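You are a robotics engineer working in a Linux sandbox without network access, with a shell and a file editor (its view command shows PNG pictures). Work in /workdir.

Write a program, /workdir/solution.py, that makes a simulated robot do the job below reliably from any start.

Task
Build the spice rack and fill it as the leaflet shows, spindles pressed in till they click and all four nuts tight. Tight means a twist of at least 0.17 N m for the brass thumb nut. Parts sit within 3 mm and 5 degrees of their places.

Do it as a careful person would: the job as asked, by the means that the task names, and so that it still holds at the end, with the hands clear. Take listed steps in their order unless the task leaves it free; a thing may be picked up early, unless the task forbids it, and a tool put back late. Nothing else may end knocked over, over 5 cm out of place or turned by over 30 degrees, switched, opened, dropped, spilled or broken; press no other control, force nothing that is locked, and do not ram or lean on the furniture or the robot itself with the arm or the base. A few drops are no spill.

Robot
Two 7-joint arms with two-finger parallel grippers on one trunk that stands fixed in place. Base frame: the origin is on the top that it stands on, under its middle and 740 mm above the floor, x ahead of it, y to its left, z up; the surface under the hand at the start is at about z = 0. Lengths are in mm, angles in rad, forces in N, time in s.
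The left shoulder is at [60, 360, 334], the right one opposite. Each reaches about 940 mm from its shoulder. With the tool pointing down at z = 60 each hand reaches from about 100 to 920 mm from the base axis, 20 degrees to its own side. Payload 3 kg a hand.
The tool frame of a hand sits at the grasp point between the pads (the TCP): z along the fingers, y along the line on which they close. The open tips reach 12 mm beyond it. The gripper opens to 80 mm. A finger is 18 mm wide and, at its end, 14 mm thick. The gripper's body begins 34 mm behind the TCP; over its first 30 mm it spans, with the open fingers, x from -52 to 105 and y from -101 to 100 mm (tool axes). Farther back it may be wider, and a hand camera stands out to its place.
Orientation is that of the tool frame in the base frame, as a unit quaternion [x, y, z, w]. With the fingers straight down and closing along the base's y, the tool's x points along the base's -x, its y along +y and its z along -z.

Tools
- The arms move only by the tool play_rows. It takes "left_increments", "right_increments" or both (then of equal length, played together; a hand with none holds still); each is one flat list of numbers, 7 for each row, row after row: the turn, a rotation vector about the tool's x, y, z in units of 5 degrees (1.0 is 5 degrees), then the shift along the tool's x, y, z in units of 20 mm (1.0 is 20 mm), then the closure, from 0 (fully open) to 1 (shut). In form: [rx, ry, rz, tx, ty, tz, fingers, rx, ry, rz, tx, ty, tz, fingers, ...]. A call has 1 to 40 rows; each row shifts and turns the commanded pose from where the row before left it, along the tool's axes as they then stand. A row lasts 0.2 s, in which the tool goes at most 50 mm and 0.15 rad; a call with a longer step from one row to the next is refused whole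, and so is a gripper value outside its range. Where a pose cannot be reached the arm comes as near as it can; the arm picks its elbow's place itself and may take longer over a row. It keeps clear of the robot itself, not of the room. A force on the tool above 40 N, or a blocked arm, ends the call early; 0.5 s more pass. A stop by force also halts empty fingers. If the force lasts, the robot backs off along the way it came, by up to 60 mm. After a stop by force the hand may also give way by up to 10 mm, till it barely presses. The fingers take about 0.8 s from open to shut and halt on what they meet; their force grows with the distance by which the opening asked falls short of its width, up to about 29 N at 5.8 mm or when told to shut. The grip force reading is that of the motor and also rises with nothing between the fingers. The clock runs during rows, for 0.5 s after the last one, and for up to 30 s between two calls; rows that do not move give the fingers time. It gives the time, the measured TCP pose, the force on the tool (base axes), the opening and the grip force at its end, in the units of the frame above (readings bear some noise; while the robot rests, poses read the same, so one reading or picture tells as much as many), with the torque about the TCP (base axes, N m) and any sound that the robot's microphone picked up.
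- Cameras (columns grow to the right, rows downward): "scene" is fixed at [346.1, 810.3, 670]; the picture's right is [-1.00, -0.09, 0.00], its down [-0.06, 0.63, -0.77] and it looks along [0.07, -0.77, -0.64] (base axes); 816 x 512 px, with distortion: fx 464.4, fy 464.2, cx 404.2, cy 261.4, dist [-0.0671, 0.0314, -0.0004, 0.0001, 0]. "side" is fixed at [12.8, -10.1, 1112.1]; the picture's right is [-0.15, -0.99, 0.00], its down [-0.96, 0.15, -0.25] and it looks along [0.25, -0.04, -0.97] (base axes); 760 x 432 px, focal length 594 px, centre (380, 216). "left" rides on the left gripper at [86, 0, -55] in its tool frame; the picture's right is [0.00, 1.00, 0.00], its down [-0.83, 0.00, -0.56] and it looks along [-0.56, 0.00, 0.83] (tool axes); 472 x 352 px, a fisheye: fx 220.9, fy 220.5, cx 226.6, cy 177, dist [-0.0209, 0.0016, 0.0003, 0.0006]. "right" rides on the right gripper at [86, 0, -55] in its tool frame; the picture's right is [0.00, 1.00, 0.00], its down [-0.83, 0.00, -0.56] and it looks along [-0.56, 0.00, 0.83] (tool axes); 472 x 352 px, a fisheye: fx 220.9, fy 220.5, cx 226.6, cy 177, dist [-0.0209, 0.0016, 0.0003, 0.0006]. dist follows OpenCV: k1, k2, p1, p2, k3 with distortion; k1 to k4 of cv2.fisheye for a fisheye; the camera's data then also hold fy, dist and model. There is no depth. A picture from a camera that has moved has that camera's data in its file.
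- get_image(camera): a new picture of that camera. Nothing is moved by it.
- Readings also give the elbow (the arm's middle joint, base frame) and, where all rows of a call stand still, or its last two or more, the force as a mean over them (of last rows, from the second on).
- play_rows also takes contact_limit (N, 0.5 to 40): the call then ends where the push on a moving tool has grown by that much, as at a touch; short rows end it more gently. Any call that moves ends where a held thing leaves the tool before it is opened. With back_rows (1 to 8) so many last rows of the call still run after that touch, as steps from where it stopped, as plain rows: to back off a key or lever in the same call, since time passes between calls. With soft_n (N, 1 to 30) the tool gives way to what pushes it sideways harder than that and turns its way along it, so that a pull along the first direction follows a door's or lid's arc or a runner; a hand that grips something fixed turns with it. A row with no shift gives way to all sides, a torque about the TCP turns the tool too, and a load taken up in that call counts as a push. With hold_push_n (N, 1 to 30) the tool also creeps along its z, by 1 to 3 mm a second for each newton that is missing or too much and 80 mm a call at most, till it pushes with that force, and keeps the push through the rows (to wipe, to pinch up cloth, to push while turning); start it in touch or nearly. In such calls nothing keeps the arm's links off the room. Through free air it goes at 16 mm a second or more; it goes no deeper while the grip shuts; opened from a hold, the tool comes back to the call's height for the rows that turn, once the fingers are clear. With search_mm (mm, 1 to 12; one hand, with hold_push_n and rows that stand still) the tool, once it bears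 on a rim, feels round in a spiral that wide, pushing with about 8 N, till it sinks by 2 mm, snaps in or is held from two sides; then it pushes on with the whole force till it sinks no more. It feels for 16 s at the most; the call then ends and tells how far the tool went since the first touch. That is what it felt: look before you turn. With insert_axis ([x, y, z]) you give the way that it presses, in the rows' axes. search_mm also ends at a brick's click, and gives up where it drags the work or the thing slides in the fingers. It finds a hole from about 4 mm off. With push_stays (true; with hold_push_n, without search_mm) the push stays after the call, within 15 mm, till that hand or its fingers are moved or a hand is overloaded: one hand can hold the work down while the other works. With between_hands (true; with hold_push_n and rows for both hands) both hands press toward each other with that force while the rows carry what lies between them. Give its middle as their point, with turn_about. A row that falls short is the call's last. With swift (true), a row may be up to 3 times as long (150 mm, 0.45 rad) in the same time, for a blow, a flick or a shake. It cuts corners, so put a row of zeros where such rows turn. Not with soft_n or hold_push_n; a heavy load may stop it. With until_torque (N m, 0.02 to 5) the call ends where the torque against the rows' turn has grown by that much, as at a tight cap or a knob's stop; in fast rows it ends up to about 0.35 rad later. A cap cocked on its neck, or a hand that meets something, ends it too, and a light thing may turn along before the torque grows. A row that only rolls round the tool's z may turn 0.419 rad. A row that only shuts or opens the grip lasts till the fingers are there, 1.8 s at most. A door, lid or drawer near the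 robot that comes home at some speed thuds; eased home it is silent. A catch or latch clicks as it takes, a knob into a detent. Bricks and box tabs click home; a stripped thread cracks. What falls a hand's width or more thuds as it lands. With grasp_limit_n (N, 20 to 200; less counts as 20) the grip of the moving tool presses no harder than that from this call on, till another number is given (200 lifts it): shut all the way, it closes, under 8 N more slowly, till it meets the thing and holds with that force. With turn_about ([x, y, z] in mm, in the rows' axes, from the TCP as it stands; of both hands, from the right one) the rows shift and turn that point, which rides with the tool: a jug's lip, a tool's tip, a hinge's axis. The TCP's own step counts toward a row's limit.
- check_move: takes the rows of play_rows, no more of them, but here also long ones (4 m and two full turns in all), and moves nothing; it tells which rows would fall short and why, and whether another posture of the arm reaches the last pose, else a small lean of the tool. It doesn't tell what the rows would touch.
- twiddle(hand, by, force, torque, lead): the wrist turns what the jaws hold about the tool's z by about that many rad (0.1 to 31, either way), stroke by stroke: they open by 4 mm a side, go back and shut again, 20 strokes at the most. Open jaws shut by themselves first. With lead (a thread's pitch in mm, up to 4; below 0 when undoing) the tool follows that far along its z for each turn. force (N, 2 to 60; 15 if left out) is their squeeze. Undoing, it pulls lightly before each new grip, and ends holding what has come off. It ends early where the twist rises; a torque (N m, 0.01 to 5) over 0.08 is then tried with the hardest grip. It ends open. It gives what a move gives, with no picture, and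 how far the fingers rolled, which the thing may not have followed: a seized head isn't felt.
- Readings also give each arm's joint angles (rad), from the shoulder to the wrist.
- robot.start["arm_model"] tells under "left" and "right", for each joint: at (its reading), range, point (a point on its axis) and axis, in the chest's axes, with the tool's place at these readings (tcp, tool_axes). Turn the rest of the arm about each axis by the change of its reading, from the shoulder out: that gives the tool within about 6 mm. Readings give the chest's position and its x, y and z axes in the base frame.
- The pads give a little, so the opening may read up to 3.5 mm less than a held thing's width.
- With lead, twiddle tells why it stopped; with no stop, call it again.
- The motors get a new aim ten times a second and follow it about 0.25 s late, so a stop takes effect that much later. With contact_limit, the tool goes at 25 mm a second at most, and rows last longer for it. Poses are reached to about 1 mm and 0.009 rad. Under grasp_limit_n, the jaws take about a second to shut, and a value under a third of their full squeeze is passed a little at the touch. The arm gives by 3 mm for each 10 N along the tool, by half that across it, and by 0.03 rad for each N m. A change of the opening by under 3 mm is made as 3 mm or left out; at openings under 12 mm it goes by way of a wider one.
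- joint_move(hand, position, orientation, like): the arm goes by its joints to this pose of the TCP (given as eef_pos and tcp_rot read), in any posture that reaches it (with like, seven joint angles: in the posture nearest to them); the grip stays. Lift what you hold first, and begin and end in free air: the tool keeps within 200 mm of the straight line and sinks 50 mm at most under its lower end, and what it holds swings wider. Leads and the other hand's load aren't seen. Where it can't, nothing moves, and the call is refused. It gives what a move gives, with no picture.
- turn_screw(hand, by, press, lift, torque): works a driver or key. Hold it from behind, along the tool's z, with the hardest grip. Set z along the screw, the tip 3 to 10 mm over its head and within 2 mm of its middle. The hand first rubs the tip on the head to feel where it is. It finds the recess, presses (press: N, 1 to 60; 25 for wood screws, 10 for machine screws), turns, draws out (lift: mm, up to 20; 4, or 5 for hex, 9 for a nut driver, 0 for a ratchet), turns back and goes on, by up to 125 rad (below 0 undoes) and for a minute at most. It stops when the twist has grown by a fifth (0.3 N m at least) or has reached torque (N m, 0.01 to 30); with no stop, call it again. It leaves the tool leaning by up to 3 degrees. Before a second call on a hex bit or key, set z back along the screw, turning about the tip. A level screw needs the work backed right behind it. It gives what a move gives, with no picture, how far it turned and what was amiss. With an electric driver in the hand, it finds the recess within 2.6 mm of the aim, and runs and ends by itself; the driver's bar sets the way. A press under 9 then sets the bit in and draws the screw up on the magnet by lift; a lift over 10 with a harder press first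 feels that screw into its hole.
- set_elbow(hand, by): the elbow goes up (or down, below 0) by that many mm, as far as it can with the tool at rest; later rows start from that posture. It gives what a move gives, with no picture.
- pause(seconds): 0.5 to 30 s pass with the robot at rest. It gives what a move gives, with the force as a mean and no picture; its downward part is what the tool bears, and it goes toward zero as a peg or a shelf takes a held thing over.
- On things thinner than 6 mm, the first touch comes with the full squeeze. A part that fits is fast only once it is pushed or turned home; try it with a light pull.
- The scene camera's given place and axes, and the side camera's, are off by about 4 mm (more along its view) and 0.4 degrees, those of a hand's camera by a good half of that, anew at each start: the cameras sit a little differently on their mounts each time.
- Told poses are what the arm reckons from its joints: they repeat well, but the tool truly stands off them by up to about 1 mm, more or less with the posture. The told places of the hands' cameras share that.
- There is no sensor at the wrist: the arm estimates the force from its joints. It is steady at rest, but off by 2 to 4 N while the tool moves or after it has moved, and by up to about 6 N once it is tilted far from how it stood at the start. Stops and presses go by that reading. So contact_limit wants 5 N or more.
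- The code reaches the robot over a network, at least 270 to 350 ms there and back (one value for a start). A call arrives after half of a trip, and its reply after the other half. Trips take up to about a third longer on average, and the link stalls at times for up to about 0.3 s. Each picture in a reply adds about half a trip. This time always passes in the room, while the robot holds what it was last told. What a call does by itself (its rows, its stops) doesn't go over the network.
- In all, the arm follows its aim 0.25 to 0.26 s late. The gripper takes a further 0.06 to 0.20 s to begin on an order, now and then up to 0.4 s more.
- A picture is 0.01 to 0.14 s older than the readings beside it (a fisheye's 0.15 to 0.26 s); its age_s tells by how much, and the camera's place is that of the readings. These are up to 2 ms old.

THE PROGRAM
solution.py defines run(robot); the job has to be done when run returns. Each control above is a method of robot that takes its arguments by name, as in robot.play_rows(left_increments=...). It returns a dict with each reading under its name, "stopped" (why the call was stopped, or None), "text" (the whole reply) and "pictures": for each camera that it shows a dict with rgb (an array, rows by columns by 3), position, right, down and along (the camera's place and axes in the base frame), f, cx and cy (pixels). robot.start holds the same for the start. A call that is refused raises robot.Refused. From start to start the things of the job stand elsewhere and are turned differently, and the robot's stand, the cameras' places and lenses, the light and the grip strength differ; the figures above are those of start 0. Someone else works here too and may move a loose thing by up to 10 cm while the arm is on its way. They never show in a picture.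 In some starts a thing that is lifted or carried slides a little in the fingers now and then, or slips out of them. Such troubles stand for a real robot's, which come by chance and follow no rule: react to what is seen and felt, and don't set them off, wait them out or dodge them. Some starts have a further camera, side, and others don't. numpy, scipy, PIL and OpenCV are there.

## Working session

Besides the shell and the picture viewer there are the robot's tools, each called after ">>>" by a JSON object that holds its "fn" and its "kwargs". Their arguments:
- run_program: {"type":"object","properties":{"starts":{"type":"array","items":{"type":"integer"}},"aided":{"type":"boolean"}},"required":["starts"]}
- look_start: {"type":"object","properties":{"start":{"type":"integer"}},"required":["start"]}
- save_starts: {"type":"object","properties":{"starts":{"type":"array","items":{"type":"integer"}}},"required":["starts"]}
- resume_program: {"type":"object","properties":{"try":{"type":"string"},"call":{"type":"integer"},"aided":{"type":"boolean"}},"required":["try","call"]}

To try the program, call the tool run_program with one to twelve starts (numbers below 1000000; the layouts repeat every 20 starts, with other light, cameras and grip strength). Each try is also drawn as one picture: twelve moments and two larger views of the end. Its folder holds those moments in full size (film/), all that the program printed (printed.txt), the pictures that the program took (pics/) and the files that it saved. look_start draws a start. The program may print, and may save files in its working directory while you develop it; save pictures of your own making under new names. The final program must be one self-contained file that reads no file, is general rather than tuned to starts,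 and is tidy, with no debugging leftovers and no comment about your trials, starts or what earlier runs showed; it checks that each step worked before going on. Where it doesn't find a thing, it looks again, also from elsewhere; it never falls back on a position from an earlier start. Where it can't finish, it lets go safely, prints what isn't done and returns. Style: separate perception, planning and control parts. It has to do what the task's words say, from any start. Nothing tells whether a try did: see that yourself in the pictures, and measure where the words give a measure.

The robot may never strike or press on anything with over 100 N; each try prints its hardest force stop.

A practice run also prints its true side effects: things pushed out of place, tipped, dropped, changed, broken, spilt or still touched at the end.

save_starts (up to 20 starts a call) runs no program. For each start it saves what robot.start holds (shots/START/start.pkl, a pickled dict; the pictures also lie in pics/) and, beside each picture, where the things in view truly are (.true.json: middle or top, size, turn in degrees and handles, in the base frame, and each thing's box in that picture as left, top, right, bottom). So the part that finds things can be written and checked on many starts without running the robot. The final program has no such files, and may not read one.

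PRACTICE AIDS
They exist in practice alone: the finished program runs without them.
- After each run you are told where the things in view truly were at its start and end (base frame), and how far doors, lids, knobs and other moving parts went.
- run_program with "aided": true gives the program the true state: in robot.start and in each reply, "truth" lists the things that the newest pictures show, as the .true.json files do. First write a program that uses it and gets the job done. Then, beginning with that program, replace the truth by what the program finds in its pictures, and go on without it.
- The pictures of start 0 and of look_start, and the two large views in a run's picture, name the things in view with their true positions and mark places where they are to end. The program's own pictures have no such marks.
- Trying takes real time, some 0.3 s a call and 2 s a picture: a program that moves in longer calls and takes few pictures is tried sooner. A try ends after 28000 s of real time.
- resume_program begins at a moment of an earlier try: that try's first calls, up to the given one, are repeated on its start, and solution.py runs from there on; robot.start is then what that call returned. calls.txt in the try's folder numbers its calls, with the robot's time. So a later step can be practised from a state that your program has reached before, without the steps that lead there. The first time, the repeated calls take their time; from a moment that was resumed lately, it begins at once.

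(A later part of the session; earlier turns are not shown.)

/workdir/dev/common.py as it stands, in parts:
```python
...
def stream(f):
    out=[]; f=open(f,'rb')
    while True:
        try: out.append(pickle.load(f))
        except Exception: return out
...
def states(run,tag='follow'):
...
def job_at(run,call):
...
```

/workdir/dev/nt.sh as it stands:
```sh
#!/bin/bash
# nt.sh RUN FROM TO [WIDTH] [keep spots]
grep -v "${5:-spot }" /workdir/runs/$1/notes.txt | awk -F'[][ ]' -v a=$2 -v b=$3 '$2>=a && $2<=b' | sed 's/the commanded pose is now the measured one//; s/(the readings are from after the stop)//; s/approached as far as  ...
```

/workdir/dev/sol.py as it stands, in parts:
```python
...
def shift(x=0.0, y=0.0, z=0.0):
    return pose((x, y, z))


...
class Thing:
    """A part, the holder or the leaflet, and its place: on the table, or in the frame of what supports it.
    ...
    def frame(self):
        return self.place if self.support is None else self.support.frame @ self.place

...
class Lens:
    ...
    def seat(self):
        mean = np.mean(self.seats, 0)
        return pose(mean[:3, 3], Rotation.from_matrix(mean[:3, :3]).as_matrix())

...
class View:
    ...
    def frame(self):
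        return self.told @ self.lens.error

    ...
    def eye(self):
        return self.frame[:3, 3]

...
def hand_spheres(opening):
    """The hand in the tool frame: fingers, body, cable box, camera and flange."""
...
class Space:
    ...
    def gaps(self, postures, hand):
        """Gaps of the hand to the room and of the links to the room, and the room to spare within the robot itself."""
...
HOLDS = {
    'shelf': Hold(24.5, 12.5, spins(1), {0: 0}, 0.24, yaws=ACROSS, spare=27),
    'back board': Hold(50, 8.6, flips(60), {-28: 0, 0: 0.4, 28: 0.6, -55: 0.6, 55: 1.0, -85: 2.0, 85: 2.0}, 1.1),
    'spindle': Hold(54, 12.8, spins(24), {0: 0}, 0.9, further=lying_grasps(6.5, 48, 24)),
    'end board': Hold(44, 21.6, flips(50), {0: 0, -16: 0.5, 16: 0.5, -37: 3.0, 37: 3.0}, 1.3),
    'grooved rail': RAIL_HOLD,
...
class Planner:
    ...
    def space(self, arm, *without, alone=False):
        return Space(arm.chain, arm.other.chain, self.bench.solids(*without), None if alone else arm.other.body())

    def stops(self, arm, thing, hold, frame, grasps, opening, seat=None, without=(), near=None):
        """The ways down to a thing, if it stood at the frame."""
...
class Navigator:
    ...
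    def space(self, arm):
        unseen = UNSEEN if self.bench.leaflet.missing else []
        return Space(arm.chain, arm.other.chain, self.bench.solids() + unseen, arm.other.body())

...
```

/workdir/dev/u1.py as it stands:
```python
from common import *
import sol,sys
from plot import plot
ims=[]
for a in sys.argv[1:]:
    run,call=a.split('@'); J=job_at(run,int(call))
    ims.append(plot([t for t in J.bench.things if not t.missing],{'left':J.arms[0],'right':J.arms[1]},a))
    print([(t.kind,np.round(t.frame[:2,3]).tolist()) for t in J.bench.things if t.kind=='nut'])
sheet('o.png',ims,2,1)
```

```bash
cd /workdir/dev; ./nt.sh 034_start125 0 70 130 | head -20; ./nt.sh 034_start125 316 382 150; sed -n 40,125p ../src/e_planning.py; OMP_NUM_THREADS=1 python3 u1.py 034_start125@50 034_start125@380
```

```text
[26 37s] leaflet 0.89 ('red', 'yellow', 'green', 'black')
[35 60s] calibrated [ 1.8 -0.4 0.4 0.3 0.1 0.1 -0.1] 0.92
[48 85s] calibrated [ 1.6 -2.6 0.1 -0.8 -0.2 -0.2 -0.2] 0.93
[48 85s] groove -0.83 holes [-0.01 0.52]
[48 85s] hardship 0.7
[48 85s] back board by right cost 2.1 stance 0 tilt 0.2>0.2 x 28
[57 127s] board [-0. -0.2 0.1] 0.99
[60 135s] grip 8.8 miss [-0.1 -0.1 0.8]
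[68 148s] load z -0.2 pitch -0.2 0.08>1.00 n47
[316 959s] nut by right cost 2.1 stance 0 tilt 0.0>0.0 x 0
[328 981s] hole -0.05
[331 990s] grip 20.5 miss [ 0.1 -0.3 0.2]
[341 1007s] load z -0.5 pitch 0.0 0.39>0.98 n41
[344 1014s] down [ 0.4 -0.4 6.1]
[346 1075s] twiddle: rolled: 16.005 | strokes: 7
[346 1075s] nut 16.0 [ 0.8 -0.4 0.1]
[348 1137s] twiddle: rolled: 16.005 | strokes: 7
[348 1137s] nut 16.0 [ 1.4 -1.4 0.2]
[350 1174s] twiddle: rolled: 5.917 | strokes: 5 | stopped: torque
[350 1174s] nut 5.9 [ 0.6 -0.7 0. ]
[352 1188s] twiddle: rolled: 0.035 | strokes: 2 | stopped: torque
[353 1189s] nut by left cost 6.7 stance 0 tilt 0.6>0.6 x 0
[364 1218s] hole -0.14
[367 1226s] grip 20.5 miss [-0.1 0.2 -0.2]
[375 1238s] load z 3.2 pitch 0.0 0.00>0.00 n2
[378 1245s] down [-0. -0.3 6.2]
[380 1248s] nut by left cost 5.8 stance 0 tilt 0.6>0.6 x 0 to [300. 100.]
    """
    strain = (shortfall(chain.slack(postures).min(-1), 0.06, 0.3) + shortfall(postures[..., 3], 0.62, 1.0)
              + 0.3 * np.abs(postures[..., [2, 4]]).sum(-1) + 4 * ramp(np.abs(postures[..., 4]), 1.3, 2.0))
    for failed in chain.failed:
        strain = strain + 1.5 * np.exp(-(posture_distance(postures, failed) / 0.45) ** 2)
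    return np.where(np.isnan(strain), np.inf, strain)


def posture_distance(first, second):
    return np.linalg.norm((first - second) * (1, 1, 0.8, 0.8, 0.5, 0.5, 0.2), axis=-1)


class Space:
    """What one arm has to keep clear of: things, the table, itself and the other arm."""

    def __init__(self, chain, other, things, other_spheres=None):
        self.chain, self.things, self.other = chain, list(things), other_spheres
        self.stands = chain.stand + other.stand
        self.column = [other.stand[1], cylinder(60, (274, 400), x=other.shoulder[0], y=other.shoulder[1])]
        self.axes = [Solid(stand[1].frame, stand[1].half * (0, 0, 1), True) for stand in (chain.stand, other.stand)]

    def hand_gaps(self, tools, hand):
        """Gap from the hand's body and fingers to the things, for tool poses alone."""
        centres = hand[:, :3] @ tools[:, :3, :3].transpose(0, 2, 1) + tools[:, None, :3, 3]
        body = hand[:, 2] < -30
        above = (centres[:, body, 2] - hand[body, 3]).min(1)
        return np.minimum(gap_to_solids(centres, hand[:, 3], self.things), above)

    def gaps(self, postures, hand):
        """Gaps of the hand to the room and of the links to the room, and the room to spare within the robot itself."""
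        chain = self.chain
        links, tool = chain.spheres(postures, hand)
        radii, far = chain.body[:, 3], chain.links >= 2
        of_hand = np.minimum(gap_to_solids(tool, hand[:, 3], self.things + [WALL]), (tool[..., 2] - hand[:, 3]).min(1))
        of_links = np.minimum(gap_to_solids(links[:, far], radii[far], self.things + [WALL]),
                              (links[..., 2] - radii).min(1))
        centres, order = np.concatenate([links, tool], 1), np.append(chain.links, np.full(len(hand), 6))
        margins = np.append(np.full(len(radii), FROM_ITSELF['link']),
                            np.select([hand[:, 2] > -30, hand[:, 0] > 40], [FROM_ITSELF['finger'], FROM_ITSELF['camera']],
                                      FROM_ITSELF['hand']))
        radii = np.append(radii, hand[:, 3])
        inner, far, outer = order <= 1, order >= 2, order >= 4
        spare = [gap_to_solids(centres[:, far], (radii + margins)[far], self.stands),
                 gap_to_solids(centres[:, far], radii[far] + FROM_POLE, POLE),
                 gap_to_solids(centres[:, far], radii[far] + FROM_OTHER_COLUMN, self.column),
                 gap_to_solids(chain.forward(postures)[:, None, :3, 3], TCP_FROM_COLUMNS, self.axes),
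                 gap_to_spheres(centres[:, outer], (radii + margins)[outer], centres[:, inner], radii[inner])]
        if self.other is not None:
            spare.append(gap_to_spheres(centres, radii + FROM_OTHER_ARM, self.other[None, :, :3], self.other[:, 3]))
        return of_hand, of_links, np.min(spare, 0)

    def strain(self, postures, hand):
        """How awkward each posture is; infinite where it cannot be used."""
        _, of_links, spare = self.gaps(postures, hand)
        return shortfall(of_links, 10, 40) + 2.5 * shortfall(spare, 0, 35) + joint_strain(self.chain, postures)

    def reach(self, strokes, hand):
        """For each stroke (tool poses that follow each other), the easiest postures and their strain."""
        strokes = np.asarray(strokes)
        choices = self.chain.postures_for(strokes[:, 0])
        least = joint_strain(self.chain, choices)
        order = np.argsort(least, 1)
        best = np.zeros(strokes.shape[:2] + (7,))
        strains = np.full(len(strokes), np.inf)
        for ranks in (order[:, :1], order[:, 1:5], order[:, 5:24]):
            which, column = np.nonzero(np.take_along_axis(least, ranks, 1) < strains[:, None] - 0.1)
            postures = choices[which, ranks[which, column]][:, None]
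            strain = np.zeros(len(which))
            for index in range(strokes.shape[1]):
                if not len(which):
                    break
                solved, good = self.chain.solve(strokes[which, index], postures[:, -1], 10)
                good &= np.abs(solved - postures[:, -1]).max(1) < 1.0
                strain = np.maximum(strain, self.strain(solved, hand))
                good &= strain < strains[which]
                postures = np.concatenate([postures, solved[:, None]], 1)[good]
                which, strain = which[good], strain[good]
            for row, found, value in zip(which, postures, strain):
                if value < strains[row]:
                    best[row], strains[row] = found[1:], value
        return best, strains

    def route(self, start, goal, hand, margins, random):
        """Postures that lead from the start to the goal by straight joint moves, or None.

        Away from the two ends the route keeps the margins, which stand for the three kinds of gaps.
[('nut', [327.0, 96.0]), ('nut', [427.0, -167.0]), ('nut', [369.0, 42.0]), ('nut', [64.0, 111.0])]
[('nut', [268.0, -37.0]), ('nut', [328.0, -295.0]), ('nut', [344.0, -42.0])]
```

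View /workdir/dev/o.png

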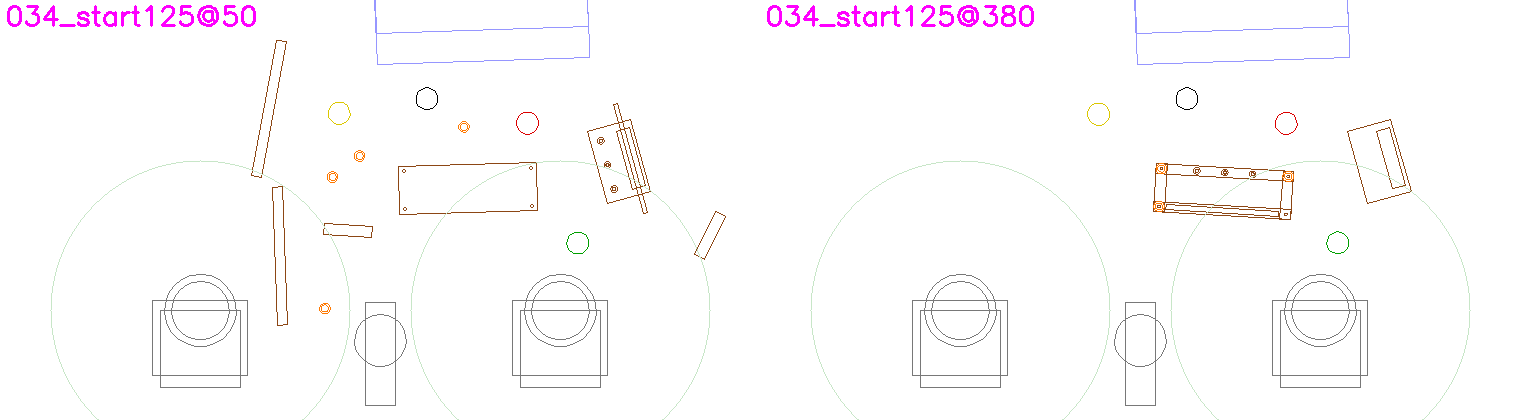

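```bash
cd /workdir/dev; cat > u10.py <<'E'
from common import *
import sol,sys,time,glob
from sol import *
sol.note=lambda *a:None
J=job_at('034_start125',380); B=J.bench; P=J.planner; seat=J.seats[11]; H=HOLDS['nut']; t=Thing('nut',np.eye(4))
F0=B.shelf.place.copy()
for dx in (30,20,15,10,5,0,-10):
    B.shelf.place=shift(dx)@F0; g=B.shelf.frame@seat.place; out=[]
    for arm in J.arms:
        s=P.stops(arm,t,H,g,H.grasps[H.costs==0],H.wide,None)[0]; sp=P.space(arm,alone=True)
        if np.isfinite(s.cost):
            q=np.tile(s.postures[1],(16,1)); q[:,6]=np.linspace(sp.chain.low[6],sp.chain.high[6],16); a,_,c=sp.gaps(q,hand_spheres(36)); out.append((round(s.cost,1),round(a.min()),np.round(c).astype(int).tolist()))
        else: out.append(None)
    print(dx,np.round(g[:2,3]),out)
# drift of the rack while the nuts are turned
for d in sorted(glob.glob('/workdir/runs/034*')+glob.glob('/workdir/runs/030*')):
    R=[r for r in stream(d+'/states.stream') if r[1]=='follow']; F={}
    for r in R:
        n=sum(x[0]=='nut' and x[4] for x in r[4]); F[n if any(x[0]=='bored rail' and x[4] for x in r[4]) else -1]=[x[1] for x in r[4] if x[0]=='shelf'][0]
    if 3 in F and 0 in F: print(d[-3:],[int(np.linalg.norm((F[i]@s.place)[:2,3]-(F[0]@s.place)[:2,3])) for i,s in zip((1,2,3),J.seats[9:12])],end='; ')
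E
OMP_NUM_THREADS=1 python3 u10.py
```

```text
30 [ 282. -291.] [(np.float64(0.0), 2, [36, 27, 29, 47, 75, 75, 75, 68, 41, 27, 27, 41, 45, 24, 21, 39]), (np.float64(6.3), 2, [30, 48, 45, 28, 27, 38, 58, 58, 58, 58, 51, 30, 27, 33, 57, 38])]
20 [ 272. -291.] [(np.float64(0.0), 2, [28, 17, 19, 36, 64, 65, 65, 61, 33, 18, 17, 31, 38, 15, 11, 28]), (np.float64(6.7), 2, [32, 32, 21, 18, 24, 32, 32, 32, 32, 32, 25, 17, 20, 32, 32, 19])]
15 [ 267. -291.] [(np.float64(0.0), 2, [24, 12, 14, 31, 59, 60, 60, 58, 30, 13, 12, 25, 34, 11, 6, 23]), (np.float64(7.0), 2, [12, 23, 31, 21, 14, 28, 31, 17, 13, 18, 31, 31, 31, 31, 31, 20])]
10 [ 262. -291.] [(np.float64(0.0), 2, [20, 8, 9, 25, 54, 56, 56, 54, 26, 9, 8, 20, 31, 7, 1, 17]), (np.float64(7.3), 2, [10, 29, 27, 10, 14, 29, 21, 8, 8, 24, 29, 29, 29, 29, 27, 9])]
5 [ 257. -291.] [(np.float64(0.0), 2, [17, 3, 4, 20, 48, 51, 51, 51, 23, 4, 3, 14, 28, 3, -3, 12]), (np.float64(7.7), 2, [3, 15, 20, 10, 5, 20, 20, 6, 3, 10, 20, 20, 20, 20, 20, 10])]
0 [ 252. -291.] [(np.float64(0.0), 2, [13, -2, -1, 14, 43, 46, 46, 48, 19, 0, -2, 9, 25, -1, -8, 6]), (np.float64(8.2), 2, [-2, 11, 14, 5, 0, 14, 14, 1, -2, 6, 14, 14, 14, 14, 14, 5])]
-10 [ 242. -291.] [(np.float64(0.0), 2, [6, -10, -11, 3, 32, 37, 37, 40, 13, -8, -11, -2, 19, -8, -18, -4]), None]Traceback (most recent call last):
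  File "/workdir/dev/u10.py", line 19, in <module>
    n=sum(x[0]=='nut' and x[4] for x in r[4]); F[n if any(x[0]=='bored rail' and x[4] for x in r[4]) else -1]=[x[1] for x in r[4] if x[0]=='shelf'][0]
                                                                                                              ~~~~~~~~~~~~~~~~~~~~~~~~~~~~~~~~~~~~~^^^
IndexError: list index out of range
```

```bash
cd /workdir; wc src/*.py; ls dev runs | head -120
```

```text
   138    600   4969 src/a_geometry.py
   115    598   4688 src/b_parts.py
   167    894   7913 src/c0_cameras.py
   147    924   7944 src/c1_fit.py
   419   2989  25646 src/c2_search.py
   160   1101   8869 src/d_kinematics.py
   181   1045   9769 src/e_planning.py
   543   3727  30548 src/f_grasps.py
   155    706   7044 src/g_control.py
   502   2296  22287 src/h_job.py
  2527  14880 129677 total
dev:
__pycache__
a.png
a.txt
a1.py
a2.py
b.png
b.txt
build.sh
c.png
cal.py
cal2.py
cal3.py
cal4.py
calls.py
cfg.py
common.py
d1.py
dbg.py
devlog.py
drops.py
dropsp.py
e1.py
e2.py
ed.py
fallen.py
feas.py
gaps.py
hard.py
hk.py
inhand.py
inject.py
lay.py
lay2.py
leaflets.json
lf.py
lib0.py
lj.py
lj2.py
lmc.py
lmc1.txt
ln.py
ln2.py
ls.py
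ls2.py
m0.png
m1.png
mc.py
mock.py
moved.py
ms.py
nt.sh
nuts.json
o.png
o1.txt
o2.txt
picks.pkl
plot.py
pool.pkl
q.py
q1.py
q2.py
q3.py
q4.py
q5.py
q6.py
q7.py
q8.py
q9.py
reg.py
rf.py
rm.py
s1.py
s2.py
s3.py
show.py
slides.py
slips.py
smoke.py
sol.py
stat.py
t1.py
t2.py
t3.py
t49.py
t51.py
t_guard.py
t_guard2.py
t_guard3.py
t_mech.py
t_nut.py
t_survey.py
tops.pkl
tops.py
tw.py
tw2.py
tw3.py
tw4.py
u1.py
u10.py
u2.py
u3.py
u4.py
u5.py
u6.py
u7.py
u8.py
u9.py

runs:
002_start0
003_start0
004_start0
005_start0
006_start1
006_start10
006_start11
006_start12
006_start2
006_start3
```

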